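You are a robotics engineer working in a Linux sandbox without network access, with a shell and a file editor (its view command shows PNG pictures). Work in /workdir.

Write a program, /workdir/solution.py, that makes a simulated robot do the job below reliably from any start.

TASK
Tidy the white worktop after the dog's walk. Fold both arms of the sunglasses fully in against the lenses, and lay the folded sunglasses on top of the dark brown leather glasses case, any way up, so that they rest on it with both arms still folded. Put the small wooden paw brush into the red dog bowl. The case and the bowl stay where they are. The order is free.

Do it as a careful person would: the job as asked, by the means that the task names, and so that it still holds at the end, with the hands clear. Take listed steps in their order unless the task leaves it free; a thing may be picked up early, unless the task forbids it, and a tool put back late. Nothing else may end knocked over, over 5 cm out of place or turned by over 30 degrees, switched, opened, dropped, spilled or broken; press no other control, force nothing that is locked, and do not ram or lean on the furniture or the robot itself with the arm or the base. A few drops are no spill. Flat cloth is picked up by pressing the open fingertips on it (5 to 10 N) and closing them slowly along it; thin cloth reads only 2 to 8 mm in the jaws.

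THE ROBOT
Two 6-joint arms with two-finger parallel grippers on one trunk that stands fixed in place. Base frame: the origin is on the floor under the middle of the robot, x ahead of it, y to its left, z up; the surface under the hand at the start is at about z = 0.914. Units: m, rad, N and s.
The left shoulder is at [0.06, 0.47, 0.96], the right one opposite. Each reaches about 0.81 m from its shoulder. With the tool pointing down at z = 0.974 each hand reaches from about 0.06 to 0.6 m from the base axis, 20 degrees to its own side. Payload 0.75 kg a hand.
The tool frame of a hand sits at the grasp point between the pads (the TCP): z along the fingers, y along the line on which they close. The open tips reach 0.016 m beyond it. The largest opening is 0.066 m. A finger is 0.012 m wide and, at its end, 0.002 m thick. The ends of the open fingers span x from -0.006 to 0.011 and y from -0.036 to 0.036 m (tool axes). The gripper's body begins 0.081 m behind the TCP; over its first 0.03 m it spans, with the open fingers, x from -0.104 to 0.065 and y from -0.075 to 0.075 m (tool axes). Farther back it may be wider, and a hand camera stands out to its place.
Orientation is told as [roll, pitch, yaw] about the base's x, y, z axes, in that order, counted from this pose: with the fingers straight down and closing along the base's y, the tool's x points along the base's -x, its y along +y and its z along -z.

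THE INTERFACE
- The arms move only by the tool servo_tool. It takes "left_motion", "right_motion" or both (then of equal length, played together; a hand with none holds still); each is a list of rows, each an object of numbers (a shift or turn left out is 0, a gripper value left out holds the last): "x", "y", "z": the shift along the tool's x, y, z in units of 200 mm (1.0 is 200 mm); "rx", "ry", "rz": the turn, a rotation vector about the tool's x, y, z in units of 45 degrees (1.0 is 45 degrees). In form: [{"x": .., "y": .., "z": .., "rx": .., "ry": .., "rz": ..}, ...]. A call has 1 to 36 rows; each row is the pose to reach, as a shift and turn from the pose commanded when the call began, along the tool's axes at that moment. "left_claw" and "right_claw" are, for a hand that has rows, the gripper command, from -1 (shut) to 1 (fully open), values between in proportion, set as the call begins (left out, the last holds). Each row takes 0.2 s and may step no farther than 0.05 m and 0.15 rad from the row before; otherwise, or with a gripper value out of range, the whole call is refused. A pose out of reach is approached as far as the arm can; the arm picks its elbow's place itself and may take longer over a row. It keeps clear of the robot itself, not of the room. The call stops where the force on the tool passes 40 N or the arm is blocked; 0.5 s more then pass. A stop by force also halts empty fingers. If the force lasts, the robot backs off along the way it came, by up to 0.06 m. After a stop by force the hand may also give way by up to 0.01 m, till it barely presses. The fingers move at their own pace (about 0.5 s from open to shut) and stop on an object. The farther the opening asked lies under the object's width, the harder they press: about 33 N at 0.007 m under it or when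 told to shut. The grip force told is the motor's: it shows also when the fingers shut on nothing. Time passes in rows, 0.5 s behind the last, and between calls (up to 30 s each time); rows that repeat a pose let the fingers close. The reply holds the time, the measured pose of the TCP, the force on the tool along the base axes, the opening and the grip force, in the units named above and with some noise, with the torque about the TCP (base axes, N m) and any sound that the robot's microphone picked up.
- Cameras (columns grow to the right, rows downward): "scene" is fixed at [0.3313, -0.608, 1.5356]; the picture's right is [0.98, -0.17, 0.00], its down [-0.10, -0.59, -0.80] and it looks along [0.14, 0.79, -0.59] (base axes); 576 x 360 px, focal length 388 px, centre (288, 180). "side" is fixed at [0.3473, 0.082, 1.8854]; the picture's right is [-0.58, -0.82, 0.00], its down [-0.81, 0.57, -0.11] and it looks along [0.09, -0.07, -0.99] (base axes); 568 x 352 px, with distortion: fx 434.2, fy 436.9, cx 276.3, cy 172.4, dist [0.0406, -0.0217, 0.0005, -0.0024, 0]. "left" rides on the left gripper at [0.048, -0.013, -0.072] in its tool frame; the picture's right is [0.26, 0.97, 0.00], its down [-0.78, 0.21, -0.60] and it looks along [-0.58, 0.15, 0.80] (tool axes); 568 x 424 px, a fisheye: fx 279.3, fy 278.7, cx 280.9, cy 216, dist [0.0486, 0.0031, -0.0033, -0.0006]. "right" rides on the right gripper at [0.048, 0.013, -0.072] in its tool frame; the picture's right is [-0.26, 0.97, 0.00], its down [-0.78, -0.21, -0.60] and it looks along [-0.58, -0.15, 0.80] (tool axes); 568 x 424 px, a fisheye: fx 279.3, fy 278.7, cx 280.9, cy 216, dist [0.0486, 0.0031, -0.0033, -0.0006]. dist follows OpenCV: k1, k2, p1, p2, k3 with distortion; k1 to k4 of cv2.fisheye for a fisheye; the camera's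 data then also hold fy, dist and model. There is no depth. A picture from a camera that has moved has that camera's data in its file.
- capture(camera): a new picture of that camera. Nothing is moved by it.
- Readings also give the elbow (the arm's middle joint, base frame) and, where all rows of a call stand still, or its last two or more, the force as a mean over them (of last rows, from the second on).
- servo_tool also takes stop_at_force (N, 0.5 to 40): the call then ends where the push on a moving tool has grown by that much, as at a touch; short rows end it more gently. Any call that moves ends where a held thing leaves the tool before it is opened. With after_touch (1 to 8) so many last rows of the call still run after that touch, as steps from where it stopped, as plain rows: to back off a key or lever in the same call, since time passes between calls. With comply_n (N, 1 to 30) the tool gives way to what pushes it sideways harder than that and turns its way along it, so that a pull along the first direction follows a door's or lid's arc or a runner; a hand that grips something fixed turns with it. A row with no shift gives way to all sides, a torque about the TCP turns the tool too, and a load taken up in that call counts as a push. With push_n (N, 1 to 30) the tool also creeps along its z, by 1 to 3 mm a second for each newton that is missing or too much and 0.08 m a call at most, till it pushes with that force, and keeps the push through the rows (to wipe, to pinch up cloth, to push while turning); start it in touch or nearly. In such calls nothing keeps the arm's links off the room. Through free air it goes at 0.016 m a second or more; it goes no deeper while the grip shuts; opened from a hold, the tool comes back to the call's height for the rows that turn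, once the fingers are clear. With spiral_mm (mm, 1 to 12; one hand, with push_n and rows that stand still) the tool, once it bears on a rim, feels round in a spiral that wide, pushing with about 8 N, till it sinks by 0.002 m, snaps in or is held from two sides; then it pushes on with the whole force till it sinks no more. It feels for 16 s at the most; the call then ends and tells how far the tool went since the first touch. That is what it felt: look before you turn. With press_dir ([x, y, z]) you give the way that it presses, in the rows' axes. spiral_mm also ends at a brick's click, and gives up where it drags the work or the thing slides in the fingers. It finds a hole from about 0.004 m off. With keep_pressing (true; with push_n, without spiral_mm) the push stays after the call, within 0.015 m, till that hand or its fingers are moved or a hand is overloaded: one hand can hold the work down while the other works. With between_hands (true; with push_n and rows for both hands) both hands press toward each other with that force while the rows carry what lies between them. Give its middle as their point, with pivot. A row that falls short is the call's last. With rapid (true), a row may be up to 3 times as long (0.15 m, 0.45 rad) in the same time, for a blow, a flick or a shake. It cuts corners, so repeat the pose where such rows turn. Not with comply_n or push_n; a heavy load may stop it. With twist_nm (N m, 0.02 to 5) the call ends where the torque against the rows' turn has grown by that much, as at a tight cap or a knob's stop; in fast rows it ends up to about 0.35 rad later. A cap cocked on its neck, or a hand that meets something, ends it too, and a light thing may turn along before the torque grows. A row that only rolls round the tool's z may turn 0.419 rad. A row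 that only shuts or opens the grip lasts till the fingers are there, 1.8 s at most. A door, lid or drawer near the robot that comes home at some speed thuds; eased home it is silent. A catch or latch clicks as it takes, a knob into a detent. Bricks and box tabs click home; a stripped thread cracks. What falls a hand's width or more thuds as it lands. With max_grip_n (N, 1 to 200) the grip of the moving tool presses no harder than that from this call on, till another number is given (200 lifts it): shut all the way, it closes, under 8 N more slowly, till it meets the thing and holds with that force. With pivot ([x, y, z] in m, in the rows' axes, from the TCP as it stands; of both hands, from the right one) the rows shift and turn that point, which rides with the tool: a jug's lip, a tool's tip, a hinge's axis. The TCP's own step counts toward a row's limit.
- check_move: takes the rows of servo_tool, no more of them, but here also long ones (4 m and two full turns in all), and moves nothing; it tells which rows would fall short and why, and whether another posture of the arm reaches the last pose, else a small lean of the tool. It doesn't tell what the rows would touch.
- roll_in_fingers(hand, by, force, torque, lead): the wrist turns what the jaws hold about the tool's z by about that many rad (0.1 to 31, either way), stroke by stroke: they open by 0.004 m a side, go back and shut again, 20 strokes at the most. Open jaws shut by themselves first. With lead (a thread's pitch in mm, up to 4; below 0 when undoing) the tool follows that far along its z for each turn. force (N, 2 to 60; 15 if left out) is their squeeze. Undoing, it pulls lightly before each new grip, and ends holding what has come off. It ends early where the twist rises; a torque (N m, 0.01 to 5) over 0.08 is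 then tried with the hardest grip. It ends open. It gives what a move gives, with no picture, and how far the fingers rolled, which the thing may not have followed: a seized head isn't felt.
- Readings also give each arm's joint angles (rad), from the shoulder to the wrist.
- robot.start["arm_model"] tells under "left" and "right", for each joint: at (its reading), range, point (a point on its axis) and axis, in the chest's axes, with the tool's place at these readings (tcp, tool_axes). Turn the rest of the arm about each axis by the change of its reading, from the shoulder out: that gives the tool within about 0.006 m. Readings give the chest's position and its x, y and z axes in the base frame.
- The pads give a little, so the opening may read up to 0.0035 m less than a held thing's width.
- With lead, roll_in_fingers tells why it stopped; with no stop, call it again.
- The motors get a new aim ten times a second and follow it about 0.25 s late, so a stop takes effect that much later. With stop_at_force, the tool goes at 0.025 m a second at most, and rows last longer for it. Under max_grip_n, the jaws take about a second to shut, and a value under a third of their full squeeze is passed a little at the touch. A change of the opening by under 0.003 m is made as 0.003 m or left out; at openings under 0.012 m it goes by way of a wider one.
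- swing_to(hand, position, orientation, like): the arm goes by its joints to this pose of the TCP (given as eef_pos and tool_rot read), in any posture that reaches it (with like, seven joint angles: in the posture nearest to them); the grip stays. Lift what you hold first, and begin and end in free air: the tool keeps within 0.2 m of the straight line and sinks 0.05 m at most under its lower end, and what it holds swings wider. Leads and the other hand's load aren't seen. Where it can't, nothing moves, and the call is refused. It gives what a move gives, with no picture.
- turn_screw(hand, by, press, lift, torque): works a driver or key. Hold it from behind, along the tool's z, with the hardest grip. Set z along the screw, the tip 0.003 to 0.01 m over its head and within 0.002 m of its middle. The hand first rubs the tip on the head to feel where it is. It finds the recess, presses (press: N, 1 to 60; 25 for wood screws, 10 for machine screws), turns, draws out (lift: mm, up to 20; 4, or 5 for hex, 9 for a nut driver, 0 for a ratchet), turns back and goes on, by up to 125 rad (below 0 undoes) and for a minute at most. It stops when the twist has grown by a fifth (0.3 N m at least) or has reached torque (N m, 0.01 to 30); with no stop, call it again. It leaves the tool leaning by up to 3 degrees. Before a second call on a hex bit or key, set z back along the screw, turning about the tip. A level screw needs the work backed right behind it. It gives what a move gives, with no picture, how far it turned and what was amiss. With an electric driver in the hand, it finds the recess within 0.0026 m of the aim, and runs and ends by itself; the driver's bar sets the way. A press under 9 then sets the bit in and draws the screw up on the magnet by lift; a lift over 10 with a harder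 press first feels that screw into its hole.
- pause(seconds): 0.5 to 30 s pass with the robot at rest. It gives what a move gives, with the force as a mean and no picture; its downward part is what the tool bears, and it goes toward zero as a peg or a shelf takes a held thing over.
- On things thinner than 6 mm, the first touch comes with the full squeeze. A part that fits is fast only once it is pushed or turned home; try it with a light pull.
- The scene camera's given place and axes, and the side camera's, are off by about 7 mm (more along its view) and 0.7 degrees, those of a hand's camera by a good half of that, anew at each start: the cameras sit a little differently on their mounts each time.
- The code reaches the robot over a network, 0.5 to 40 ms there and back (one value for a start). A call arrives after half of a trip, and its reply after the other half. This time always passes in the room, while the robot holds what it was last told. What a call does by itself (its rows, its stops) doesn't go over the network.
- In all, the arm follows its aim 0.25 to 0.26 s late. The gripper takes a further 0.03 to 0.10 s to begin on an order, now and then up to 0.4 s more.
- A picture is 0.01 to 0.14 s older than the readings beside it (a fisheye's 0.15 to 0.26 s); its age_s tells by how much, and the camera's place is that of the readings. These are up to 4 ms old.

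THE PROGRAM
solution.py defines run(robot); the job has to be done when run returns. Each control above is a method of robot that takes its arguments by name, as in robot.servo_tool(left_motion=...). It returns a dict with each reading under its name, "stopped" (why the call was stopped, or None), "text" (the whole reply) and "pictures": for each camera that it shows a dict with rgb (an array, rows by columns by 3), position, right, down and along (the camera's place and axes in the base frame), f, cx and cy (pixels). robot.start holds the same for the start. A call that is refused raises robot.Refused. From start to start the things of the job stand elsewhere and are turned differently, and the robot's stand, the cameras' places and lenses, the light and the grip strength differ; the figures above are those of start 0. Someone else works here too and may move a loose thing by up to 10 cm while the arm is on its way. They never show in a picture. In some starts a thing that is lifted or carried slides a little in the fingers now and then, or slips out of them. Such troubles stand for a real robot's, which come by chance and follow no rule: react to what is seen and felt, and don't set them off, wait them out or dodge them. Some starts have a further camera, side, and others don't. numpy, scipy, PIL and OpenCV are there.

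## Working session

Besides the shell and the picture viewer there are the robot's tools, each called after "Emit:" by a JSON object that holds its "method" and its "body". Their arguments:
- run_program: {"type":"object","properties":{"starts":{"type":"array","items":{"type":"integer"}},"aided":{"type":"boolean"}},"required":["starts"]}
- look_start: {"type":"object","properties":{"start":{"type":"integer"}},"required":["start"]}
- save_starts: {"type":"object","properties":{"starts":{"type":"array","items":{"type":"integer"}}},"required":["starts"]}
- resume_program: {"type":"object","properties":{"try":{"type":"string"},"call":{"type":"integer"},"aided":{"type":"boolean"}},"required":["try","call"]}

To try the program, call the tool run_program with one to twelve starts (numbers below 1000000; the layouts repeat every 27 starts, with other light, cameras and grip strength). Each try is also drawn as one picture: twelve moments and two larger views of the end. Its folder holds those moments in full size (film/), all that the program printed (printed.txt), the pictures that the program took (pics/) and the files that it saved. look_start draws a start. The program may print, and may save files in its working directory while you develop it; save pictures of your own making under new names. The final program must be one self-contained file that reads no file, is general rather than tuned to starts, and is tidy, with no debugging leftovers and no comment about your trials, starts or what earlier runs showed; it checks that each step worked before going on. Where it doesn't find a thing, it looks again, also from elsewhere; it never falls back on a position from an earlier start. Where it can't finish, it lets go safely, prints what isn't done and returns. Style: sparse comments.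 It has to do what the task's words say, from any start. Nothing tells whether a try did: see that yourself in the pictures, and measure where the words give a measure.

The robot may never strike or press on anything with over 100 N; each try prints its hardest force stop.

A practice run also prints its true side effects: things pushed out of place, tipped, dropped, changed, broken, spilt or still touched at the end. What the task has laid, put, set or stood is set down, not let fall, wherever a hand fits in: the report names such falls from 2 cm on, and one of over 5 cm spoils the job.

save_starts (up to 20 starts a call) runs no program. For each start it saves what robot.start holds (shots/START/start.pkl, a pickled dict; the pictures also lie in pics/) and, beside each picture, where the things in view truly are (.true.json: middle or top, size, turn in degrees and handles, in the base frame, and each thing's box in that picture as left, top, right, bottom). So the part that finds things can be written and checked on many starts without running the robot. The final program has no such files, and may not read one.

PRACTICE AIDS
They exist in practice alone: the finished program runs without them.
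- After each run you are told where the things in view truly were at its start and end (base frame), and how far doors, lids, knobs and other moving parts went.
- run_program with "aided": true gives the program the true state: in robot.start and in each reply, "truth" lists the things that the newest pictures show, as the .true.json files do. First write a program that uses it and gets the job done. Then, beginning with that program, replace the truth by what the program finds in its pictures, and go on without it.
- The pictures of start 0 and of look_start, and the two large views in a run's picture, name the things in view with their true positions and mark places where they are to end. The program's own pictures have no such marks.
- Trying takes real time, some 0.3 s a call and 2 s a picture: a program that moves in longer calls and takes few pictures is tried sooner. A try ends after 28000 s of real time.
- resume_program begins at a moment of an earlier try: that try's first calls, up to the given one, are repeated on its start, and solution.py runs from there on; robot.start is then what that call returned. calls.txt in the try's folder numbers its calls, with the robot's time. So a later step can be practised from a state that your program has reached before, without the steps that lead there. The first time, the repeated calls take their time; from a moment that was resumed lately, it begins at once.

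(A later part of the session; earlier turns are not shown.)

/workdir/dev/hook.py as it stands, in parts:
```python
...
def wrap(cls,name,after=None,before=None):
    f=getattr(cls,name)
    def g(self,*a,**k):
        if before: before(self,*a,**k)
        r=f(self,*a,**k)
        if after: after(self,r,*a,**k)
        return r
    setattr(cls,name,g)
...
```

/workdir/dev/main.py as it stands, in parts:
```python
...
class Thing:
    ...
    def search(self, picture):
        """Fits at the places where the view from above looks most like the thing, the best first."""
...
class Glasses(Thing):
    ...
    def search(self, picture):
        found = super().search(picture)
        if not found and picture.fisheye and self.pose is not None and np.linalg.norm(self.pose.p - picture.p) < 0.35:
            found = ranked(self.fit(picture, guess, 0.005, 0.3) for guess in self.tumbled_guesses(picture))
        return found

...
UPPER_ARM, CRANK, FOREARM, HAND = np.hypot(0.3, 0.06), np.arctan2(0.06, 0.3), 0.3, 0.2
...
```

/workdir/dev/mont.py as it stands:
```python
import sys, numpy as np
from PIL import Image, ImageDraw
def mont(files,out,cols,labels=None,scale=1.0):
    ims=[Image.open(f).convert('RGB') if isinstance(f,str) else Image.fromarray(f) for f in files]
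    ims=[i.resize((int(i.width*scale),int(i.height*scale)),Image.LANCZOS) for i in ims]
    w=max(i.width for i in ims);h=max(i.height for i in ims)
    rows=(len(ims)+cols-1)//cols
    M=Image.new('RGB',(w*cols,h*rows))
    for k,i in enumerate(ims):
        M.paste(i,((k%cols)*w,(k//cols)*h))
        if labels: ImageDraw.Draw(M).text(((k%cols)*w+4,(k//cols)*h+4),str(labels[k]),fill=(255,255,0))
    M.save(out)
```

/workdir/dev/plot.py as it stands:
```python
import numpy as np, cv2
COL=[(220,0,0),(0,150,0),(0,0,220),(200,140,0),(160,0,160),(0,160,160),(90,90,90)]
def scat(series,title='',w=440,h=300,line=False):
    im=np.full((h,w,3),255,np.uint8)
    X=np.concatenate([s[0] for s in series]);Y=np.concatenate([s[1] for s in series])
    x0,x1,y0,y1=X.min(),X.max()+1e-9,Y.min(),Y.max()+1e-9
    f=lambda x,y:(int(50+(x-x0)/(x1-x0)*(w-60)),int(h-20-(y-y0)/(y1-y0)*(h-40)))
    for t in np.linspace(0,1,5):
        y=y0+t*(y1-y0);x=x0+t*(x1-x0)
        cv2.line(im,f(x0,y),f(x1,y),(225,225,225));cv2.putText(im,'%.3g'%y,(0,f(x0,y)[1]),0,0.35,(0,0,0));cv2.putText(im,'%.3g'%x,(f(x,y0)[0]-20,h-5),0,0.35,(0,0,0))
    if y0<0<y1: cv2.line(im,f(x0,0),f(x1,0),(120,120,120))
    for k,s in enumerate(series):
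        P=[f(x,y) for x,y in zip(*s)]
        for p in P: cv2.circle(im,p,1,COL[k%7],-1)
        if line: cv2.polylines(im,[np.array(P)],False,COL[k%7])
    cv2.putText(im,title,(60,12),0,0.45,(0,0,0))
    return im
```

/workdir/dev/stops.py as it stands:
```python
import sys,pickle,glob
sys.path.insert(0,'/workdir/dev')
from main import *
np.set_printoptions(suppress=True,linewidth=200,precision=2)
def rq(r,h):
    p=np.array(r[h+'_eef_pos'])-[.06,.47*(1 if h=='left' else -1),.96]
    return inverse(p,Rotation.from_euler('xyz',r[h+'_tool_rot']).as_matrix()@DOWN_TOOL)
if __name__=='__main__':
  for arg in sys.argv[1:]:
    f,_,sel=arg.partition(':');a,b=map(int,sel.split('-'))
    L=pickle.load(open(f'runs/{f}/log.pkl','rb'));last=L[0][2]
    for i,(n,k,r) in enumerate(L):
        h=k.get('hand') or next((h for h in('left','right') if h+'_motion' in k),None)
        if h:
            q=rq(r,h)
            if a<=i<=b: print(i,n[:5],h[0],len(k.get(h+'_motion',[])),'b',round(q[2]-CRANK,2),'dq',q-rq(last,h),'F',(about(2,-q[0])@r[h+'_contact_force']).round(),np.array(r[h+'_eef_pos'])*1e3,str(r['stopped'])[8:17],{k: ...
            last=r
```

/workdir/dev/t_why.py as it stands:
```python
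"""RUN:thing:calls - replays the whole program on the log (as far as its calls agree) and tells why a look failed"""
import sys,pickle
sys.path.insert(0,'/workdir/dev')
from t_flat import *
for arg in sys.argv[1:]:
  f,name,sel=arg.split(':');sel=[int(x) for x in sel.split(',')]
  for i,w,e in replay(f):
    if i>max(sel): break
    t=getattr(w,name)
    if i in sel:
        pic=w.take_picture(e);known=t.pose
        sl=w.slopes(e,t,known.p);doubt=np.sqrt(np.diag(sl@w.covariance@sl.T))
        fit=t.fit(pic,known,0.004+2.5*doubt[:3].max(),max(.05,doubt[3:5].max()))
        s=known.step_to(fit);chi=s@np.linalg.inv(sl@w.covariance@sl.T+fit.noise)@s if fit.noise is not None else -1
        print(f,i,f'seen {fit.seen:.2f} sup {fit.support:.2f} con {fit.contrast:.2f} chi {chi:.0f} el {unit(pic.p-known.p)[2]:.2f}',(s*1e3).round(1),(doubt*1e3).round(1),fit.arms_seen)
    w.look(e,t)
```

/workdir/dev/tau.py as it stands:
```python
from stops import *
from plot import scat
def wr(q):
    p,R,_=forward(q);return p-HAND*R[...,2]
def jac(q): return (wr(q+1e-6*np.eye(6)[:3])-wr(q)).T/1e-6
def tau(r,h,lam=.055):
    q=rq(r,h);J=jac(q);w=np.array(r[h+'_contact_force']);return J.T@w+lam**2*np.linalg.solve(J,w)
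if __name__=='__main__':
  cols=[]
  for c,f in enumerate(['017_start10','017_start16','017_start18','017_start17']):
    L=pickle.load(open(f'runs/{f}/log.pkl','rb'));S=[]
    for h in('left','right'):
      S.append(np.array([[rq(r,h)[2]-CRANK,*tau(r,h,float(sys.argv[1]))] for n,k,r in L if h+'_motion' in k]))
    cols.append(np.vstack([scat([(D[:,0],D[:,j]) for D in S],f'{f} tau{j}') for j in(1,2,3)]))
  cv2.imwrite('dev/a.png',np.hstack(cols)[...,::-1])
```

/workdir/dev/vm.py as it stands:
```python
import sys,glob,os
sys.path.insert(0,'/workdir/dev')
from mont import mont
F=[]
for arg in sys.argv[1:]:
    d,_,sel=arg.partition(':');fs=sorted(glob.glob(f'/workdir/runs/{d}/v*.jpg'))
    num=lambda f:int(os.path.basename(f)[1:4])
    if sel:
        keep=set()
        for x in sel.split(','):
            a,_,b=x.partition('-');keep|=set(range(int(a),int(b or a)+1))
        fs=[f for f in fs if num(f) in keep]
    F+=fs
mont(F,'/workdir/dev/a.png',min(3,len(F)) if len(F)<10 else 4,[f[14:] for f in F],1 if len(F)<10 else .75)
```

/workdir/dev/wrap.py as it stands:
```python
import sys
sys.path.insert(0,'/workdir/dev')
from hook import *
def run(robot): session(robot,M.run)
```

View /workdir/dev/a.png

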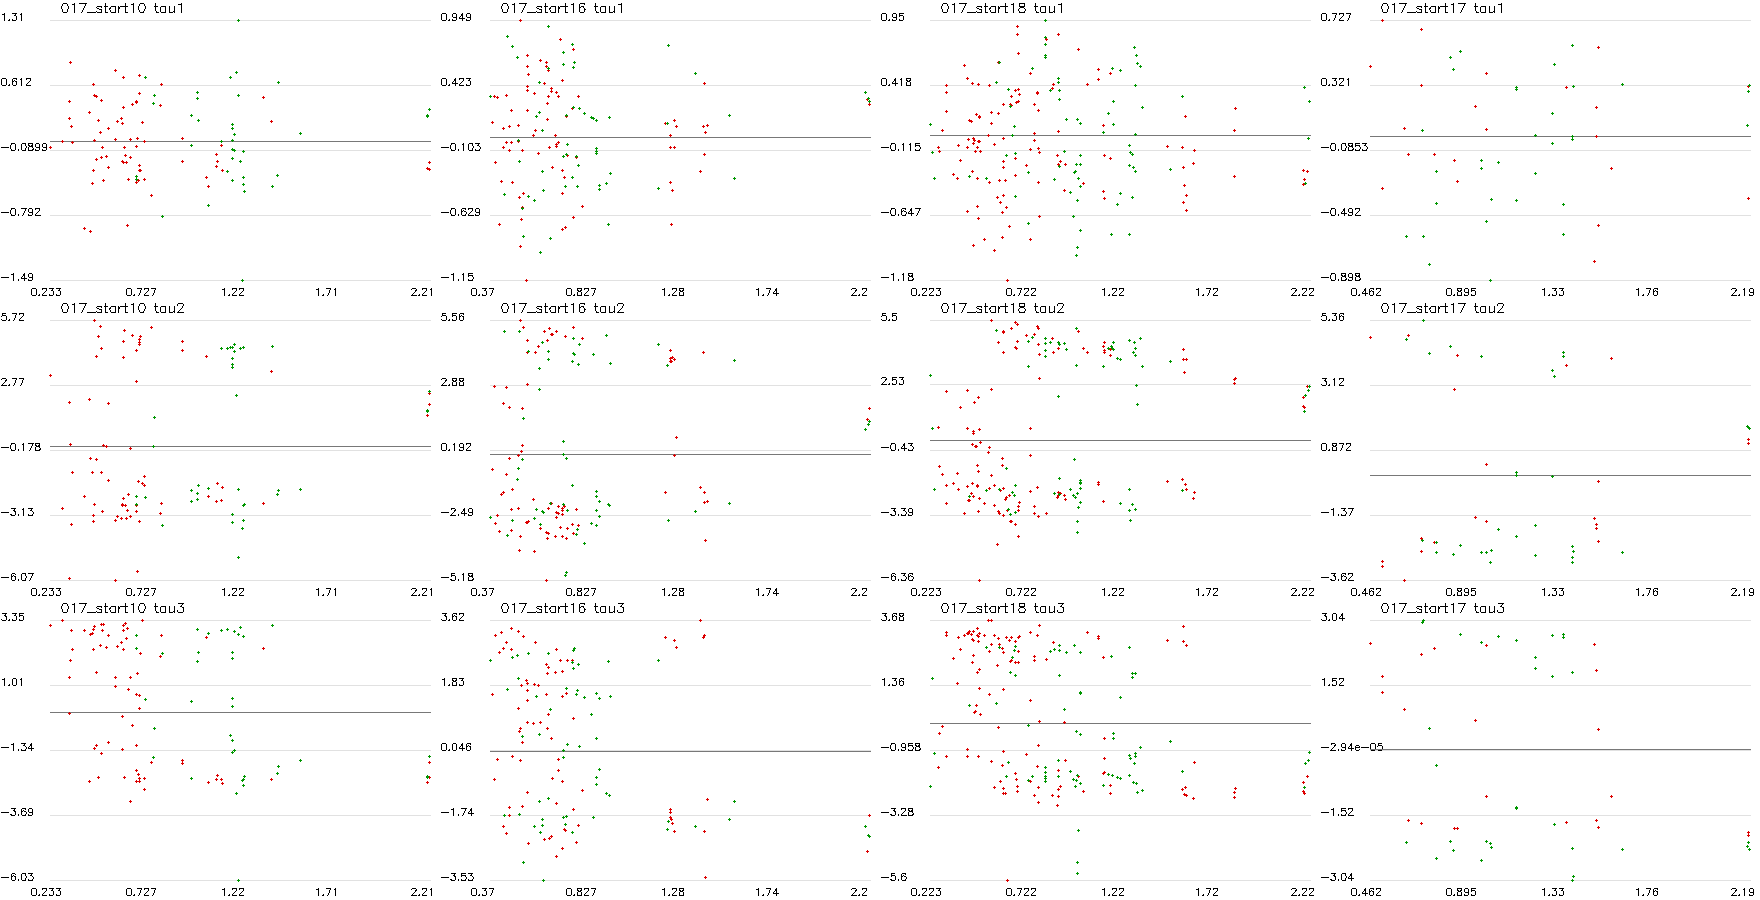

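```bash
cd /workdir
python - <<'E'
import sys;sys.path.insert(0,'dev')
from stops import *
for f in sorted(glob.glob('runs/01[3-9]*/log.pkl')):
    L=pickle.load(open(f,'rb'));o=[];hi=[]
    for n,k,r in L:
        for h in('left','right'):
            if h+'_motion' in k:
                b=rq(r,h)[2]-CRANK
                if r['stopped'] and 'force' in r['stopped']: o.append(round(b,2))
                if b<1: hi.append(np.linalg.norm(r[h+'_contact_force'])*(b*b+.42**2)/b)
    print(f[5:-8],np.percentile(hi,[90,100]).round() if hi else '',np.array(sorted(o)))
E
sed -n '/^1[0-9][0-9] \|^2[0-9][0-9] \|^Setb\|grip\|look\|plan/p' runs/017_start18/full.txt | sed -n '/^ *13[0-9]/,$p' | cut -c1-170 | head -120
```

```text
013_start25 [30. 31.] []
013_start6 [30. 33.] []
013_start9 [30. 32.] []
014_start1 [32. 34.] [0.38]
014_start11 [28. 30.] []
014_start14 [31. 33.] []
014_start19 [28. 29.] []
014_start24 [31. 32.] []
014_start7 [28. 29.] []
016_start0 [30. 32.] []
016_start2 [31. 33.] []
016_start21 [27. 29.] []
016_start4 [31. 34.] []
016_start5 [30. 33.] []
016_start66 [27. 33.] []
017_start10 [31. 34.] [0.3  0.34 0.35 0.41 0.44 0.45 0.46 0.47 0.5  0.51 0.53 0.54]
017_start13 [28. 30.] []
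017_start16 [29. 34.] [0.38 0.4  0.4  0.42 0.42 0.44 0.46 0.47 0.47 0.48 0.51 0.51 0.52 0.53]
017_start17 [28. 31.] []
017_start18 [31. 35.] [0.29 0.31 0.31 0.35 0.36 0.37 0.42 0.42 0.42 0.43 0.44 0.44 0.45 0.45 0.45 0.46 0.47 0.47 0.47 0.48 0.49 0.51 0.53 0.53 0.54]
017_start21 [28. 30.] []
017_start4 [31. 34.] [0.57 0.58]
017_start9 [30. 32.] []
  131 grip (0.0,) 0.035 28.1
131 PUT left 
136 TRANSFER paw brush dog bowl
  plan [inf  1.] left grasp [16. -0. 31.] [[-0.0, -1.0, -0.0], [-0.68, -0.0, -0.73]] None
  139 look left | paw b [ 480  248 1027] y157 t20 | bowl | missed ['sunglasses']
  141 look left | paw b [ 454  259 1090] y157 t20 | bowl | case | missed ['sunglasses']
  143 look left | paw b [ 428  268 1153] y154 t18 | bowl | case | missed ['sunglasses']
  145 look left | paw b [ 398  285 1212] y145 t13 | bowl | case | missed ['sunglasses']
  plan [inf 0.6] left grasp [ 2.  0. 31.] [[-0.0, -1.0, 0.0], [-0.56, -0.0, -0.83]] None
145 PICK left paw brush 
  146 grip (0.066,) 0.0661 0.0
  148 look left | bowl | case | missed ['sunglasses']
Setback: lost sight of the paw brush
148 RECOVER
  149 grip (0.0,) 0.0 22.0
149 TRANSFER paw brush dog bowl
  151 grip (0.066,) 0.0654 0.1
  152 look left | bowl | paw b [397 286 901] y138 t2 | missed ['sunglasses']
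  plan [inf  0.] left grasp [-3. -0. 36.] [[-0.0, -1.0, -0.0], [0.0, 0.0, -1.0]] None
  154 look left | bowl | sungl [ 481 -107  914] y-3 t1 f[87. 82.] [0. 0.] | missed []
  156 look left | bowl | paw b [397 286 901] y138 t2 | missed []
  plan [inf  0.] left grasp [-3. -0. 36.] [[-0.0, -1.0, -0.0], [0.0, 0.0, -1.0]] None
156 PICK left paw brush 
  158 look left | bowl | paw b [398 285 901] y138 t1 | missed []
  160 look left | bowl | paw b [397 285 900] y138 t1 | missed []
  167 look left | paw b [397 286 900] y138 t1 | missed ['dog bowl']
  168 grip (0.0,) 0.035 28.1
  170 look left |  | missed ['dog bowl']
170 PUT left  dog bowl
  172 look left | bowl | case | missed []
  174 look left | bowl | missed []
  176 grip (0.052,) 0.0521 0.1
  179 grip (0.066,) 0.0661 0.2
  180 look left | bowl | paw b [529 229 914] y134 t3 | missed []
180 TRANSFER sunglasses glasses case
  plan [0.2 4.9] right grasp [  1. -40.  19.] [[-0.97, -0.24, 0.0], [-0.07, 0.29, -0.96]] None
  183 look right | bowl | sungl [ 481 -106  914] y-3 t1 f[87. 82.] [0.93 0.59] | case | missed []
  185 look right | sungl [ 481 -107  914] y-3 t1 f[87. 82.] [0.87 0.98] | missed []
  plan [0.2 5.6] right grasp [  1. -40.  19.] [[-0.97, -0.24, -0.0], [-0.07, 0.29, -0.96]] None
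185 PICK right sunglasses 
  187 look right | sungl [ 481 -107  914] y-3 t1 f[87. 82.] [0. 0.] | case | missed []
  189 look right | sungl [ 481 -107  914] y-3 t1 f[87. 82.] [0. 0.] | missed []
  195 look right | sungl [ 481 -107  914] y-3 t1 f[87. 82.] [0. 0.] | missed []
  196 grip (0.0,) 0.0182 27.9
Setback: no proper hold of the sunglasses
196 RECOVER
  197 grip (0.0,) 0.0182 28.1
  198 grip (0.066,) 0.0654 0.1
199 TRANSFER sunglasses glasses case
  plan [0.4 4.9] right grasp [-0. 36. 18.] [[-0.97, 0.24, -0.0], [0.13, 0.55, -0.83]] None
  201 look right | bowl | sungl [ 472 -114  913] y-14 t1 f[87. 82.] [1.  0.4] | case | missed []
  203 look right | sungl [ 472 -114  914] y-14 t1 f[87. 82.] [0.96 0.88] | missed []
  plan [0.4 6.2] right grasp [-0. 36. 20.] [[-0.97, 0.24, -0.0], [0.13, 0.55, -0.83]] None
203 PICK right sunglasses 
  205 look right | sungl [ 471 -114  914] y-14 t1 f[87. 82.] [0. 0.] | case | missed []
  207 look right | sungl [ 471 -114  914] y-14 t1 f[87. 82.] [0.93 0.95] | missed []
  214 look right | sungl [ 471 -114  915] y-14 t1 f[87. 82.] [0.97 0.96] | missed []
  215 grip (0.0,) 0.0179 27.9
Setback: no proper hold of the sunglasses
215 RECOVER
  216 grip (0.0,) 0.0175 28.5
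  217 grip (0.066,) 0.0661 0.0
218 TRANSFER sunglasses glasses case
  plan [0.7 5.7] right grasp [  2. -44.  17.] [[0.97, 0.24, 0.0], [-0.04, 0.15, -0.99]] None
  220 look right | bowl | sungl [ 477 -107  913] y-14 t2 f[87. 82.] [1.   0.65] | case | missed []
  222 look right | sungl [ 476 -107  914] y-14 t1 f[87. 82.] [0.93 0.88] | missed []
  plan [0.7 5.6] right grasp [  2. -44.  17.] [[0.97, 0.24, 0.0], [-0.04, 0.15, -0.99]] None
222 PICK right sunglasses 
  224 look right | sungl [ 476 -107  914] y-14 t1 f[87. 82.] [0. 0.] | missed []
  226 look right | sungl [ 434 -166  914] y-13 t0 f[87. 82.] [0. 0.] | missed []
Setback: the sunglasses moved
226 RECOVER
227 TRANSFER sunglasses glasses case
  plan [0.7 inf] right grasp [ -0. -36.  19.] [[0.97, 0.24, -0.0], [0.13, -0.55, -0.83]] None
  229 look right | bowl | case | missed []
  231 look right | sungl [ 434 -166  914] y-13 t0 f[87. 82.] [0.91 0.86] | case | missed []
  plan [0.7 inf] right grasp [ -0. -36.  19.] [[0.97, 0.24, -0.0], [0.13, -0.55, -0.83]] None
231 PICK right sunglasses 
  233 look right | sungl [ 434 -166  914] y-13 t0 f[87. 82.] [0. 0.] | missed []
  235 look right | sungl [ 434 -166  914] y-13 t0 f[87. 82.] [0. 0.] | missed []
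  242 look right | sungl [ 434 -166  914] y-13 t0 f[87. 82.] [0. 0.] | missed []
  243 grip (0.0,) 0.0585 28.3
  245 look right | sungl [ 433 -168  933] y-12 t3 f[87. 82.] [0. 0.] | missed []
245 PUT right  glasses case
  248 look right | sungl [389  33 976] y173 t2 f[87. 82.] [0. 0.] | bowl | missed ['glasses case']
  250 look right | sungl [344 -22 992] y135 t2 f[87. 82.] [0. 0.] | missed ['glasses case']
  251 look scene | bowl | case | missed []
  252 look side | bowl | case | paw b [530 229 914] y134 t2 | missed []
  254 look right | sungl [286  43 997] y77 t9 f[87. 82.] [0. 0.] | case | missed []
Setback: the right arm stopped: stopped in row 27 (right hand): the held thing left the tool; the commanded pose is now the measured one
255 RECOVER
  257 grip (0.0,) 0.0 21.7
257 TRANSFER sunglasses glasses case
  259 grip (0.066,) 0.0661 0.1
  260 look right | case | missed ['sunglasses']
  261 look scene | bowl | case | missed ['sunglasses']
  262 look side | bowl | sungl [456  77 914] y78 t0 f[87. 82.] [0. 0.] | case | paw b [530 229 913] y134 t1 | missed []
  264 look right | bowl | sungl [457  52 935] y112 t20 f[87. 82.] [0. 0.] | missed []
  267 look left | case | missed ['sunglasses']
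  268 look scene | bowl | missed ['sunglasses']
  269 look side | bowl | paw b [530 229 913] y134 t1 | missed ['sunglasses', 'glasses case']
  271 look left | sungl [458  52 933] y111 t20 f[87. 82.] [0.2  0.12] | case | missed []
  plan [2.5 3. ] right grasp [ -1. -31.  19.] [[0.92, 0.4, 0.0], [0.31, -0.72, -0.62]] None
  274 look right | case | missed ['sunglasses']
  276 look right | sungl [459  53 934] y112 t21 f[87. 82.] [0.48 0.15] | case | missed []
  278 look right | bowl | sungl [460  58 937] y-69 t162 f[87. 82.] [0.01 0.1 ] | case | missed []
  280 look right | bowl | sungl [461  54 940] y-68 t161 f[87. 82.] [0.51 0.07] | case | missed []
  plan [1.5 1. ] left grasp [ -2. -36.  -7.] [[-0.84, -0.55, -0.0], [0.31, -0.47, 0.83]] None
280 PICK left sunglasses 
  283 look left | sungl [460  54 941] y-68 t161 f[87. 82.] [0.   0.09] | missed []
  285 look left | sungl [460  54 941] y-68 t161 f[87. 82.] [0.   0.17] | missed []
  292 look left | sungl [461  54 941] y-68 t161 f[87. 82.] [0.   0.39] | missed []
  293 grip (0.0,) 0.057 28.1
  295 look left |  | missed []
295 PUT left  glasses case
Setback: the left arm stopped: stopped in row 4 (left hand): the force on the tool passed its limit at 40 N (the readings are from after the stop); the commanded pose is 
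  302 grip (0.0,) 0.057 27.8
  309 grip (0.0,) 0.057 27.4
  311 look left |  | missed []
  313 look left |  | missed []
```

```bash
cd /workdir && sed -n '/^185 PICK/,/^218/p' runs/017_start18/full.txt | grep -v plan | cut -c1-150; grep -B12 'no proper' runs/017_start16/full.txt | cut -c1-150; python dev/stops.py 017_start18:190-197 017_start18:208-215 017_start18:236-243; python dev/vm.py 017_start18:195,214,242,245 017_start16:170-200
```

```text
185 PICK right sunglasses 
  186 follow right [ 484. -165.  989.] lag [ 2.8 -0.4 -1.4] t 325.1
  187 look right | sungl [ 481 -107  914] y-3 t1 f[87. 82.] [0. 0.] | case | missed []
  188 follow right [ 484. -154.  957.] lag [ 3.7  0.3 -0. ] t 327.5
  189 look right | sungl [ 481 -107  914] y-3 t1 f[87. 82.] [0. 0.] | missed []
  190 follow right [ 483. -150.  946.] lag [ 3.2  0.4 -0.1] t 329.1
  193 settle [-0.4  1.   0.7] [-15.4, -9.9, -5.1]
  194 follow right [ 481. -145.  936.] lag [2.  1.2 2.9] t 333.6
  195 look right | sungl [ 481 -107  914] y-3 t1 f[87. 82.] [0. 0.] | missed []
  196 grip (0.0,) 0.0182 27.9
Setback: no proper hold of the sunglasses
196 RECOVER
  197 grip (0.0,) 0.0182 28.1
  198 grip (0.066,) 0.0654 0.1
  199 follow right [ 482. -158.  967.] lag [ 1.5 -1.6  0.6] t 341.1
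199 TRANSFER sunglasses glasses case
  200 follow right [ 377.   15. 1014.] lag [4.2 2.5 4.6] t 344.4
  201 look right | bowl | sungl [ 472 -114  913] y-14 t1 f[87. 82.] [1.  0.4] | case | missed []
  202 follow right [ 438. -122. 1006.] lag [ 3.7 -0.4  0.2] t 348.9
  203 look right | sungl [ 472 -114  914] y-14 t1 f[87. 82.] [0.96 0.88] | missed []
203 PICK right sunglasses 
  204 follow right [ 467. -110.  983.] lag [ 3.3 -0.5  0.8] t 352.9
  205 look right | sungl [ 471 -114  914] y-14 t1 f[87. 82.] [0. 0.] | case | missed []
  206 follow right [475. -90. 958.] lag [3.1 1.3 3.6] t 355.3
  207 look right | sungl [ 471 -114  914] y-14 t1 f[87. 82.] [0.93 0.95] | missed []
  208 follow right [478. -85. 948.] lag [2.9 0.9 3.6] t 356.9
  212 settle [1.  1.5 5. ] [13.0, 11.2, -3.1]
  213 follow right [480. -78. 937.] lag [1.  1.3 2.8] t 362.3
  214 look right | sungl [ 471 -114  915] y-14 t1 f[87. 82.] [0.97 0.96] | missed []
  215 grip (0.0,) 0.0179 27.9
Setback: no proper hold of the sunglasses
215 RECOVER
  216 grip (0.0,) 0.0175 28.5
  217 grip (0.066,) 0.0661 0.0
  218 follow right [468. -98. 964.] lag [-2.  -1.4  1.5] t 369.4
218 TRANSFER sunglasses glasses case
  170 look right | sungl [ 538 -125  914] y-20 t0 f[87. 82.] [1.   0.94] | missed []
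  plan [0.2 inf] right grasp [-0. 37. 19.] [[-0.97, 0.24, 0.0], [0.1, 0.42, -0.9]] None
170 PICK right sunglasses 
  171 follow right [ 536. -110.  982.] lag [-0.6  2.4 -4.9] t 308.1
  172 look right | sungl [ 538 -125  914] y-20 t0 f[87. 82.] [0. 0.] | missed []
  173 follow right [545. -98. 951.] lag [ 0.4  1.  -4.7] t 310.6
  174 look right | sungl [ 538 -125  914] y-20 t0 f[87. 81.] [0.94 1.  ] | missed []
  175 follow right [548. -94. 940.] lag [-0.   1.5 -4.9] t 312.2
  179 settle [-0.   0.4 -0.5] [-17.7, -10.6, -4.5]
  180 follow right [554. -88. 938.] lag [3.1 2.3 4.6] t 317.8
  181 look right | sungl [ 538 -125  914] y-20 t1 f[87. 81.] [0.95 0.95] | missed []
  182 grip (0.0,) 0.0164 20.8
Setback: no proper hold of the sunglasses
190 servo r 5 b 0.98 dq [ 0.01  0.01  0.02  0.   -0.03 -0.  ] F [ 3. -1.  6.] [ 486.5 -145.7  948. ]  {}
191 servo r 2 b 0.99 dq [ 0.   -0.    0.01  0.   -0.01  0.  ] F [23. -2.  2.] [ 485.1 -145.6  944.8]  {}
192 servo r 2 b 0.99 dq [ 0.   -0.    0.    0.    0.01 -0.  ] F [19. -0. -3.] [ 482.2 -146.6  945.7]  {}
193 servo r 2 b 0.98 dq [ 0.    0.   -0.01 -0.    0.01 -0.  ] F [-18.  -1.  -5.] [ 482.9 -145.1  948.8]  {}
194 servo r 6 b 1.0 dq [ 0.01  0.01  0.02 -0.   -0.04  0.01] F [ 2. -1.  6.] [ 484.8 -141.1  938.5]  {}
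196 servo r 4 b 1.0 dq [ 0.   -0.    0.    0.01 -0.01 -0.01] F [15. -2. 13.] [ 485.5 -138.1  940.4]  {}
197 servo r 4 b 1.0 dq [0. 0. 0. 0. 0. 0.] F [16.  0. 14.] [ 485.5 -138.1  940.4]  {}
208 servo r 5 b 1.29 dq [ 0.01  0.03 -0.01  0.   -0.02  0.  ] F [-16.  -1.   1.] [482.2 -85.2 950.7]  {}
209 servo r 2 b 1.29 dq [ 0.    0.    0.01 -0.   -0.01  0.01] F [21. -1. -1.] [481.7 -83.7 948.5]  {}
210 servo r 2 b 1.3 dq [-0.01 -0.    0.    0.01 -0.   -0.  ] F [20.  2. -3.] [483.2 -85.9 949.4]  {}
211 servo r 2 b 1.3 dq [ 0.   -0.01  0.01  0.   -0.   -0.01] F [17.  0. -3.] [480.4 -84.7 951.2]  {}
212 servo r 2 b 1.3 dq [-0. -0. -0.  0.  0. -0.] F [17.  1. -3.] [480.3 -84.6 952.1]  {}
213 servo r 6 b 1.28 dq [ 0.    0.04 -0.02  0.01 -0.02 -0.01] F [-17.  -0.   1.] [484.  -78.5 939.1]  {}
215 servo r 4 b 1.27 dq [ 0.    0.   -0.01  0.01  0.    0.01] F [-4. -0.  6.] [485.8 -75.5 943. ]  {}
236 servo r 5 b 0.83 dq [-0.01 -0.02  0.07  0.01 -0.05  0.01] F [28.  2.  0.] [ 425.4 -187.6  940.8]  {}
237 servo r 2 b 0.83 dq [ 0.    0.   -0.   -0.    0.    0.01] F [24.  1.  0.] [ 425.4 -187.6  940.8]  {}
238 servo r 2 b 0.83 dq [-0. -0. -0. -0.  0. -0.] F [27.  1. -0.] [ 426.  -188.5  941.3]  {}
239 servo r 2 b 0.83 dq [0. 0. 0. 0. 0. 0.] F [27.  1.  1.] [ 426.  -188.5  941.3]  {}
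240 servo r 2 b 0.83 dq [-0. -0.  0. -0. -0.  0.] F [28.  1.  1.] [ 426.6 -189.3  941.3]  {}
241 servo r 6 b 0.9 dq [-0.01 -0.02  0.07 -0.   -0.05  0.01] F [27.  1. -1.] [ 426.7 -197.3  930.4]  {}
243 servo r 4 b 0.9 dq [-0.   -0.    0.    0.   -0.    0.01] F [15.  1.  0.] [ 426.7 -197.5  930.3]  {}
```

View /workdir/dev/a.png

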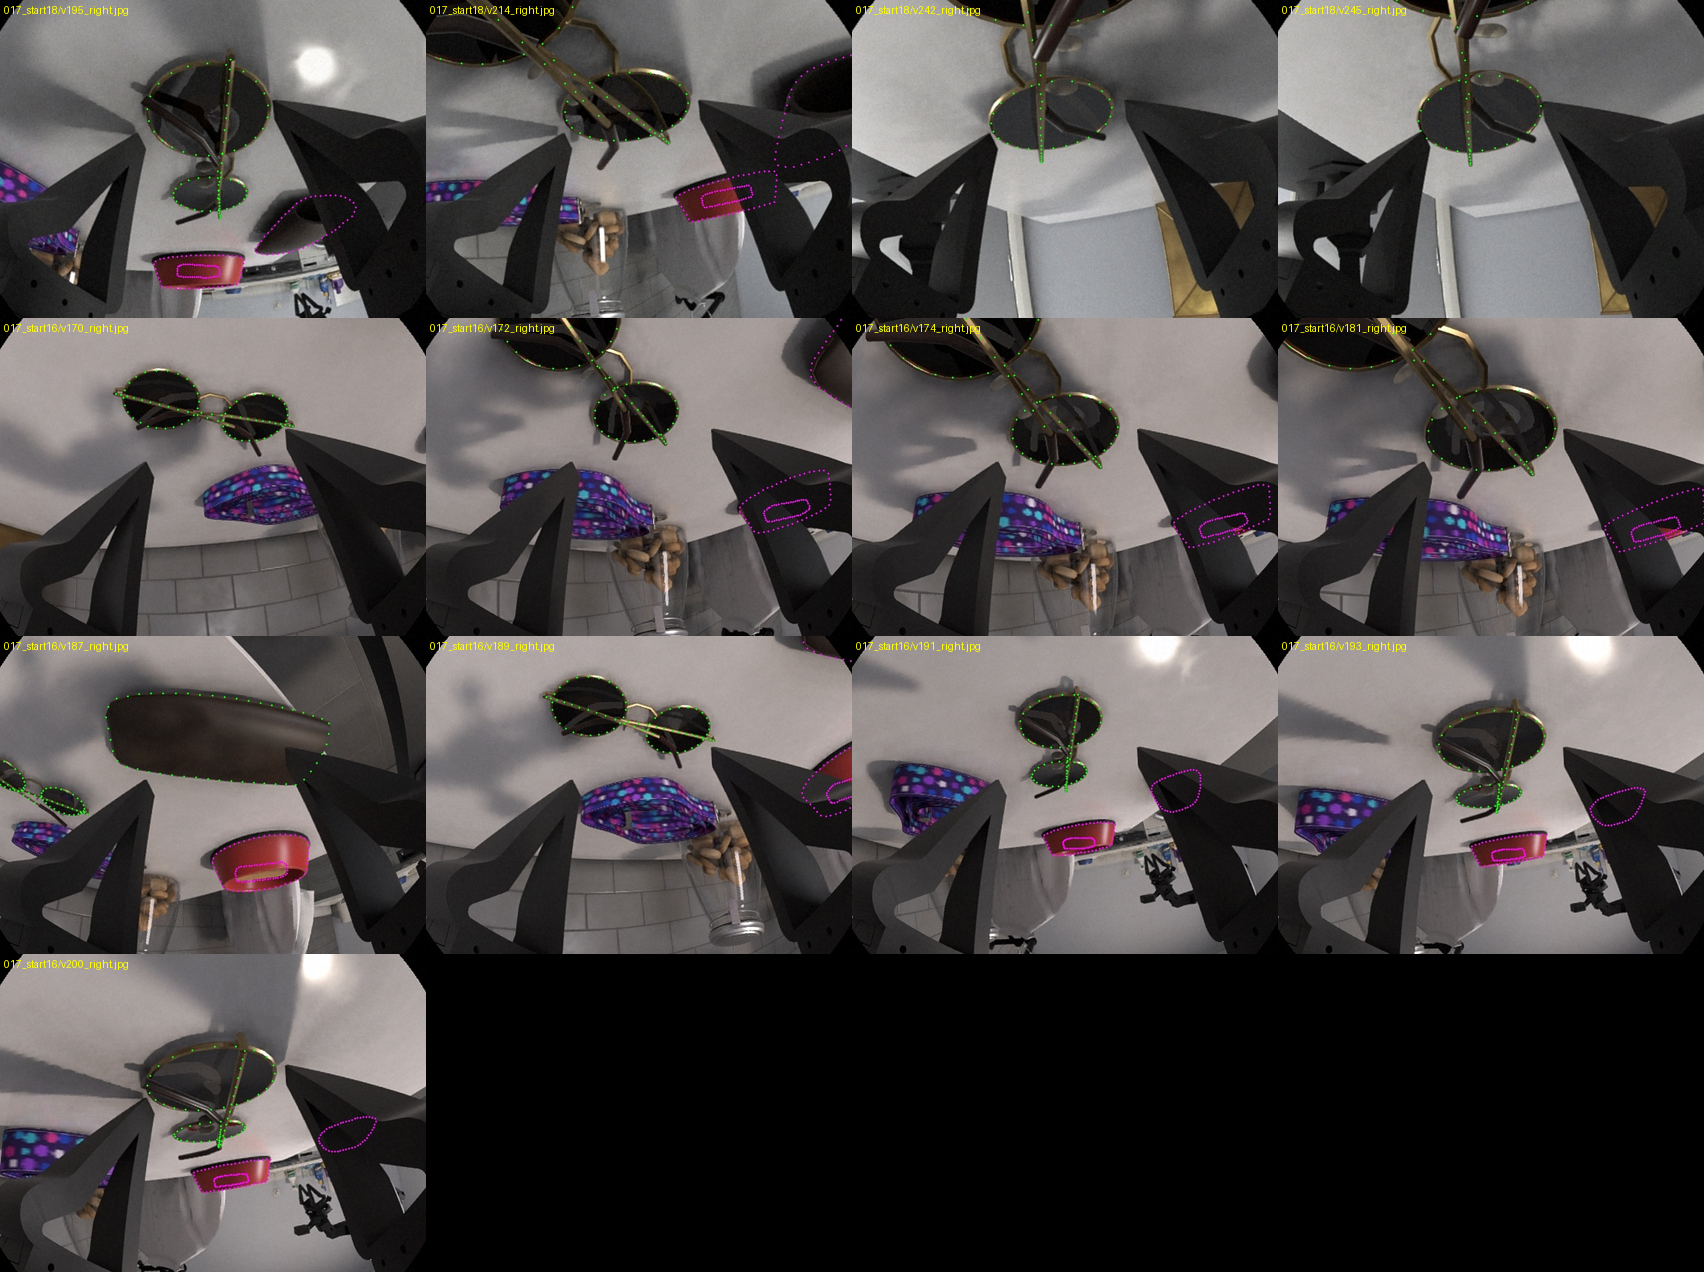

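```bash
cd /workdir && cat > dev/rerun.py <<'E'
"""re-executes a saved main.py against a log (replies by index)"""
import sys,pickle,glob,re
sys.path.insert(0,'/workdir/dev')
from stops import *
for f in sorted(glob.glob('runs/01[3-9]*/full.txt')+glob.glob('runs/0[2-9]*/full.txt')):
    if len(sys.argv)>1 and f[5:8]<sys.argv[1]: continue
    T=open(f).read().splitlines();L=None
    for i,l in enumerate(T):
        if 'PICK' in l and 'sungl' in l:
            h=l.split()[2];g=T[i-1]
            for j in range(i+1,len(T)):
                if T[j].startswith('Setb'): break
                if 'grip (0.0' in T[j]:
                    L=L or pickle.load(open(f[:-8]+'log.pkl','rb'))
                    fl=[x for x in T[i:j] if 'follow' in x][-1];n=int(fl.split()[0]);r=L[n][2];r2=L[int(T[j].split()[0])][2]
                    print(f[5:-9],n,re.search(r'grasp (\[.*?\])',g)[1],fl[fl.index('['):fl.index(' t ')],'Fz',r[h+'_contact_force'][2],r2[h+'_contact_force'][2],'dz',round((r2[h+'_eef_pos'][2]-r[h+'_eef_pos'][2])*1e3,1),T[j].split()[-2]);break
E
mv dev/rerun.py dev/grasps.py; python dev/grasps.py
```

```text
013_start6 78 [  1. -40.  18.] [ 480. -116.  934.] lag [0.4 0.1 1.6] Fz 9.2 8.1 dz 0.0 0.0586
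013_start9 74 [ -0. -37.  20.] [418. -55. 936.] lag [ 0.2 -1.5  3. ] Fz -2.6 2.4 dz 0.8 0.0583
014_start1 100 [  1. -40.  19.] [ 451. -117.  933.] lag [0.2 0.4 0.2] Fz 6.0 0.4 dz 0.0 0.0586
014_start1 121 [  1. -40.  19.] [414. -63. 934.] lag [-0.4  0.3  0.8] Fz 6.7 8.1 dz -0.4 0.0583
014_start1 146 [ 0. 39. 19.] [431.  23. 931.] lag [-1.6 -0.3 -1.6] Fz 13.7 12.9 dz 0.0 0.0576
014_start11 64 [ 0. 38. 18.] [426.  60. 932.] lag [ 0.2 -0.3 -0.2] Fz 6.1 2.8 dz -0.5 0.0587
014_start11 86 [-1. 35. 18.] [390.  87. 931.] lag [-0.6  0.2  0.1] Fz 1.8 2.4 dz 0.0 0.0587
014_start11 108 [-3. 36. 17.] [350.  82. 931.] lag [-0.7  0.1 -0.5] Fz 1.5 1.1 dz -0.4 0.0584
014_start11 141 [ -0. -37.  -8.] [428.  58. 935.] lag [-0.9 -0.1 -2.4] Fz 6.3 -0.1 dz -0.5 0.0582
014_start11 173 [ 1. 41. 16.] [428.  78. 938.] lag [0.1 0.1 0.9] Fz 4.1 1.2 dz -0.1 0.0587
014_start19 67 [ 2. 44. 18.] [ 426. -175.  931.] lag [-0.7 -0.8 -0.7] Fz 1.6 4.7 dz -0.1 0.0587
014_start24 70 [  0. -39.  18.] [413. -22. 933.] lag [-1.2  0.4  0.5] Fz 4.4 3.8 dz -0.2 0.0585
014_start24 95 [ 2. 44. 17.] [397. 154. 931.] lag [ 0.  -1.7 -0.1] Fz 5.8 4.2 dz -0.2 0.0585
014_start24 121 [ 1. 42. 15.] [390. 117. 939.] lag [ 1.  -0.1  4.7] Fz 2.5 0.4 dz -0.5 0.0574
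014_start24 147 [ -3. -36.  17.] [347. 195. 931.] lag [-0.5 -0.5 -0.6] Fz 7.8 6.6 dz -0.1 0.0585
014_start7 73 [ 1. 40. 19.] [438.  38. 932.] lag [-0.9 -0.5 -1. ] Fz 5.4 1.3 dz 0.1 0.0585
014_start7 98 [ -0. -37.  19.] [452.   9. 936.] lag [-0.1 -0.7  2.9] Fz -0.7 -0.4 dz 0.3 0.0568
016_start0 105 [  0. -38.  18.] [ 510. -205.  933.] lag [-0.4  2.1  0.2] Fz 2.6 1.3 dz -0.1 0.0585
016_start2 91 [  1. -40.  20.] [ 502. -204.  933.] lag [ 0.  -0.4  0.1] Fz 7.6 2.0 dz -0.2 0.0585
016_start4 105 [  1. -42.  19.] [ 520. -220.  933.] lag [ 0.4 -2.7 -0.8] Fz 19.2 11.1 dz 0.0 0.0582
016_start5 92 [ -1. -35.  17.] [ 434. -236.  931.] lag [0.6 0.  0. ] Fz 14.5 12.8 dz 0.0 0.0585
016_start66 71 [  1. -42.  19.] [ 490. -116.  934.] lag [-0.5  0.9  0.5] Fz 4.9 1.7 dz -0.1 0.0585
017_start10 124 [  1. -43.  19.] [ 474. -144.  933.] lag [ 0.1 -1.  -0.7] Fz 8.1 8.0 dz 0.1 0.0584
017_start10 149 [ 1. 40. 19.] [439.  17. 935.] lag [ 0.4 -0.7  1.6] Fz 1.6 0.0 dz 0.0 0.0569
017_start13 65 [ 1. 42. 18.] [478.  38. 933.] lag [-0.  -0.1 -0.1] Fz 7.0 2.0 dz -0.2 0.0583
017_start16 180 [-0. 37. 19.] [554. -88. 938.] lag [3.1 2.3 4.6] Fz 1.1 6.9 dz 6.8 0.0164
017_start16 199 [  1. -43.  19.] [ 557. -162.  933.] lag [-0.7  0.2  0.7] Fz 5.7 8.7 dz -1.1 0.0585
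017_start17 69 [  1. -40.  19.] [ 482. -169.  933.] lag [-0.6  1.   0. ] Fz 6.5 6.7 dz -0.1 0.0585
017_start18 194 [  1. -40.  19.] [ 481. -145.  936.] lag [2.  1.2 2.9] Fz 5.6 12.7 dz 1.9 0.0182
017_start18 213 [-0. 36. 20.] [480. -78. 937.] lag [1.  1.3 2.8] Fz 0.9 5.6 dz 3.9 0.0179
017_start18 241 [ -0. -36.  19.] [ 427. -201.  934.] lag [1.3 0.4 1.5] Fz -0.7 0.5 dz -0.1 0.0585
017_start18 291 [ -2. -36.  -7.] [494.  68. 938.] lag [ 0.9 -2.3 -0.4] Fz 7.3 14.9 dz -0.3 0.057
017_start21 100 [  3. -43.  19.] [ 477. -133.  933.] lag [ 0.9 -0.2 -0.1] Fz 8.4 4.4 dz -0.1 0.0568
017_start4 95 [  1. -42.  19.] [ 517. -218.  934.] lag [-0.6 -0.  -0. ] Fz 6.3 3.3 dz -0.1 0.0585
017_start9 79 [ -0. -37.  19.] [419. -52. 934.] lag [ 1.6 -0.9  0.9] Fz -1.8 0.2 dz 0.1 0.0586
```

```bash
cd /workdir && for s in 9 21; do echo == $s; sed -n '/TRANSFER/,$p' runs/017_start$s/full.txt | grep -v 'follow\|settle' | cut -c1-140; done
```

```text
== 9
36 TRANSFER paw brush dog bowl
  plan [inf 0.1] left grasp [-3. -0. 30.] [[-0.0, -1.0, -0.0], [-0.0, 0.0, -1.0]] None
  39 look left | bowl | paw b [426 117 914] y59 t0 | missed []
  41 look left | paw b [426 117 914] y59 t0 | missed []
  plan [inf 0.1] left grasp [-3.  0. 30.] [[-0.0, -1.0, -0.0], [0.0, 0.0, -1.0]] None
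41 PICK left paw brush 
  43 look left | sungl [418 -15 914] y-2 t0 f[89. 82.] [0. 0.] | case | paw b [425 117 914] y59 t0 | missed []
  45 look left | sungl [418 -15 914] y-2 t0 f[89. 82.] [0. 0.] | paw b [425 117 914] y59 t0 | missed ['glasses case']
  51 look left | sungl [418 -15 914] y-2 t0 f[89. 82.] [0. 0.] | paw b [425 117 914] y59 t0 | missed ['glasses case']
  52 grip (0.0,) 0.035 31.0
  54 look left | paw b [426 117 929] y58 t1 | missed ['glasses case']
54 PUT left  dog bowl
  56 look left | paw b [467 356 999] y106 t10 | bowl | missed ['glasses case']
  59 look left | paw b [471 355 943] y104 t8 | bowl | missed ['glasses case']
  61 grip (0.052,) 0.0521 0.0
  64 grip (0.066,) 0.066 0.2
  65 look left | bowl | paw b [472 350 928] y107 t3 | missed ['glasses case']
65 TRANSFER sunglasses glasses case
  plan [0.3 0.2] left grasp [ -0. -37.  19.] [[0.97, 0.24, -0.0], [0.1, -0.42, -0.9]] None
  67 look left | case | missed ['sunglasses']
  69 look left | sungl [418 -14 914] y-2 t0 f[87. 82.] [0.99 0.93] | missed []
  plan [0.3 0.2] left grasp [ -0. -37.  19.] [[0.97, 0.24, -0.0], [0.1, -0.42, -0.9]] None
69 PICK left sunglasses 
  71 look left | sungl [418 -14 914] y-2 t0 f[87. 82.] [0. 0.] | missed []
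  73 look left | sungl [418 -14 914] y-2 t0 f[87. 81.] [0.83 0.95] | missed []
  80 look left | sungl [418 -14 914] y-2 t0 f[87. 82.] [0.99 0.97] | missed []
  81 grip (0.0,) 0.0586 31.0
  83 look left | sungl [420 -12 935] y-0 t1 f[87. 82.] [1.   0.98] | missed []
83 PUT left  glasses case
  85 look left | sungl [317 124 968] y6 t2 f[87. 82.] [1.   0.97] | missed ['glasses case']
  87 look left | sungl [279 188 985] y19 t4 f[87. 82.] [1.   0.85] | missed ['glasses case']
  88 look scene | bowl | paw b [473 350 928] y106 t2 | missed ['glasses case']
  89 look side | bowl | case | paw b [473 350 928] y107 t2 | missed []
  91 look left | sungl [246 111 994] y89 t9 f[87. 82.] [1.   0.98] | case | missed []
  93 look left | sungl [315 124 967] y6 t2 f[87. 82.] [0.99 0.98] | missed ['glasses case']
  95 look left | sungl [280 182 992] y24 t8 f[86. 82.] [0.73 0.85] | missed ['glasses case']
  96 look scene | bowl | paw b [474 350 928] y106 t2 | missed ['glasses case']
  97 look side | bowl | case | paw b [474 350 929] y106 t2 | missed []
  99 look left | sungl [247  93 994] y104 t8 f[87. 82.] [1.   0.95] | case | missed []
  101 look left | sungl [315 125 966] y7 t2 f[87. 82.] [0.95 0.94] | missed ['glasses case']
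  103 look left | sungl [279 184 992] y24 t8 f[87. 81.] [0.6  0.74] | missed ['glasses case']
  104 look scene | bowl | paw b [474 350 929] y106 t2 | missed ['glasses case']
  105 look side | bowl | case | paw b [474 350 929] y106 t2 | missed []
  107 look left | sungl [246  94 993] y105 t8 f[87. 82.] [0.93 0.95] | case | missed []
  109 look left | sungl [313 126 966] y10 t2 f[87. 82.] [0. 0.] | missed ['glasses case']
  111 look left | sungl [278 184 991] y27 t8 f[87. 82.] [0. 0.] | missed ['glasses case']
  112 look scene | bowl | paw b [474 350 929] y105 t2 | missed ['glasses case']
  113 look side | bowl | case | paw b [474 350 929] y106 t2 | missed []
  115 look left | sungl [246  91 993] y108 t7 f[87. 82.] [0. 0.] | case | missed []
  120 look left | sungl [315 123 953] y7 t1 f[87. 82.] [0. 0.] | missed []
  122 grip (0.066,) 0.066 0.1
  125 look left | bowl | sungl [317 125 947] y6 t0 f[86. 82.] [0.81 0.85] | case | missed []
125 SURVEY
  127 look scene | bowl | case | paw b [474 350 929] y105 t2 | missed ['sunglasses']
  128 look side | bowl | case | paw b [474 350 929] y105 t2 | missed ['sunglasses']
== 21
26 TRANSFER paw brush dog bowl
  plan [inf 5.4 3.1 5.1] right grasp [-29.  -1.  30.] [[0.18, 0.97, 0.14], [0.69, -0.02, -0.72]] [ 0.383 -0.027  0.914]
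  28 look right | case | paw b [583  33 914] y65 t0 | missed []
  plan [inf 5.4 3.1 5.1] right grasp [-29.  -1.  30.] [[0.18, 0.97, 0.14], [0.69, -0.02, -0.72]] [ 0.383 -0.027  0.914]
28 PICK right paw brush 
  30 look right | case | paw b [584  33 914] y65 t0 | missed []
  32 look right | case | paw b [584  33 914] y65 t0 | missed []
  36 look right | paw b [584  33 914] y65 t0 | missed []
  37 grip (0.0,) 0.0351 32.4
  39 look right |  | missed []
39 PUT right 
  42 look right | paw b [385 -23 938] y123 t6 | missed []
  44 look right | paw b [383 -28 932] y133 t1 | missed []
  48 look right | paw b [385 -28 931] y134 t2 | missed []
  50 grip (0.052,) 0.0519 0.1
  53 grip (0.066,) 0.0658 0.2
  54 look right | sungl [477 -89 914] y-2 t0 f[87. 82.] [0.95 0.95] | case | paw b [385 -28 914] y134 t1 | missed []
54 TRANSFER paw brush dog bowl
  plan [inf  0.] left grasp [-1.  0. 31.] [[-0.0, -1.0, 0.0], [-0.3, -0.0, -0.96]] None
  57 look left | bowl | case | paw b [386 -28 914] y134 t0 | missed []
  59 look left | sungl [476 -89 914] y-2 t0 f[87. 82.] [1.   0.89] | case | paw b [384 -28 914] y134 t0 | missed []
  plan [inf  0.] left grasp [-1. -0. 31.] [[-0.0, -1.0, 0.0], [-0.3, -0.0, -0.96]] None
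59 PICK left paw brush 
  61 look left | sungl [476 -89 914] y-2 t0 f[87. 82.] [0.94 0.96] | case | paw b [384 -28 914] y134 t0 | missed []
  63 look left | sungl [476 -89 914] y-2 t0 f[87. 82.] [1.   0.94] | case | paw b [384 -28 914] y133 t0 | missed []
  66 look left | paw b [384 -28 914] y133 t0 | missed ['sunglasses']
  67 grip (0.0,) 0.0348 32.5
  69 look left | paw b [385 -29 934] y133 t1 | case | missed ['sunglasses']
69 PUT left  dog bowl
  72 look left | paw b [452 231 993] y135 t0 | bowl | case | missed ['sunglasses']
  76 look left |  | missed ['sunglasses']
  78 grip (0.052,) 0.0519 0.0
  81 grip (0.066,) 0.0658 0.1
  82 look left | bowl | case | paw b [453 232 926] y135 t1 | missed ['sunglasses']
82 TRANSFER sunglasses glasses case
  84 look left | sungl [476 -90 914] y-2 t0 f[87. 82.] [1.   0.93] | missed []
  plan [1.3 2.2] right grasp [  3. -43.  19.] [[-0.84, -0.55, 0.0], [-0.31, 0.47, -0.83]] None
  88 look right | bowl | case | missed ['sunglasses']
  90 look right | sungl [476 -90 914] y-3 t0 f[87. 82.] [0.87 0.98] | case | missed []
  plan [1.3 2.2] right grasp [  3. -43.  19.] [[-0.84, -0.55, 0.0], [-0.31, 0.47, -0.83]] None
90 PICK right sunglasses 
  92 look right | sungl [476 -90 914] y-3 t0 f[88. 83.] [0.63 0.98] | missed []
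  94 look right | sungl [476 -90 914] y-3 t0 f[88. 83.] [0. 0.] | missed []
  101 look right | sungl [476 -90 914] y-3 t0 f[88. 83.] [0. 0.] | missed []
  102 grip (0.0,) 0.0568 32.5
  104 look right |  | missed []
104 PUT right  glasses case
  107 look right | bowl | case | missed []
  111 look right | sungl [442  69 966] y-103 t2 f[88. 83.] [0. 0.] | bowl | case | missed []
  113 grip (0.066,) 0.0661 0.1
  116 look right | bowl | sungl [443  66 947] y-105 t1 f[88. 82.] [0.75 0.93] | case | missed []
116 SURVEY
  118 look scene | bowl | case | missed ['sunglasses']
  119 look side | bowl | case | paw b [453 232 926] y135 t2 | missed ['sunglasses']
```

```bash
cd /workdir && python dev/vm.py 017_start9:56,85,87,88,120,127,128 017_start21:39,76,104,107,111 017_start18:248,295,311,170
```

```text
(no output)
```

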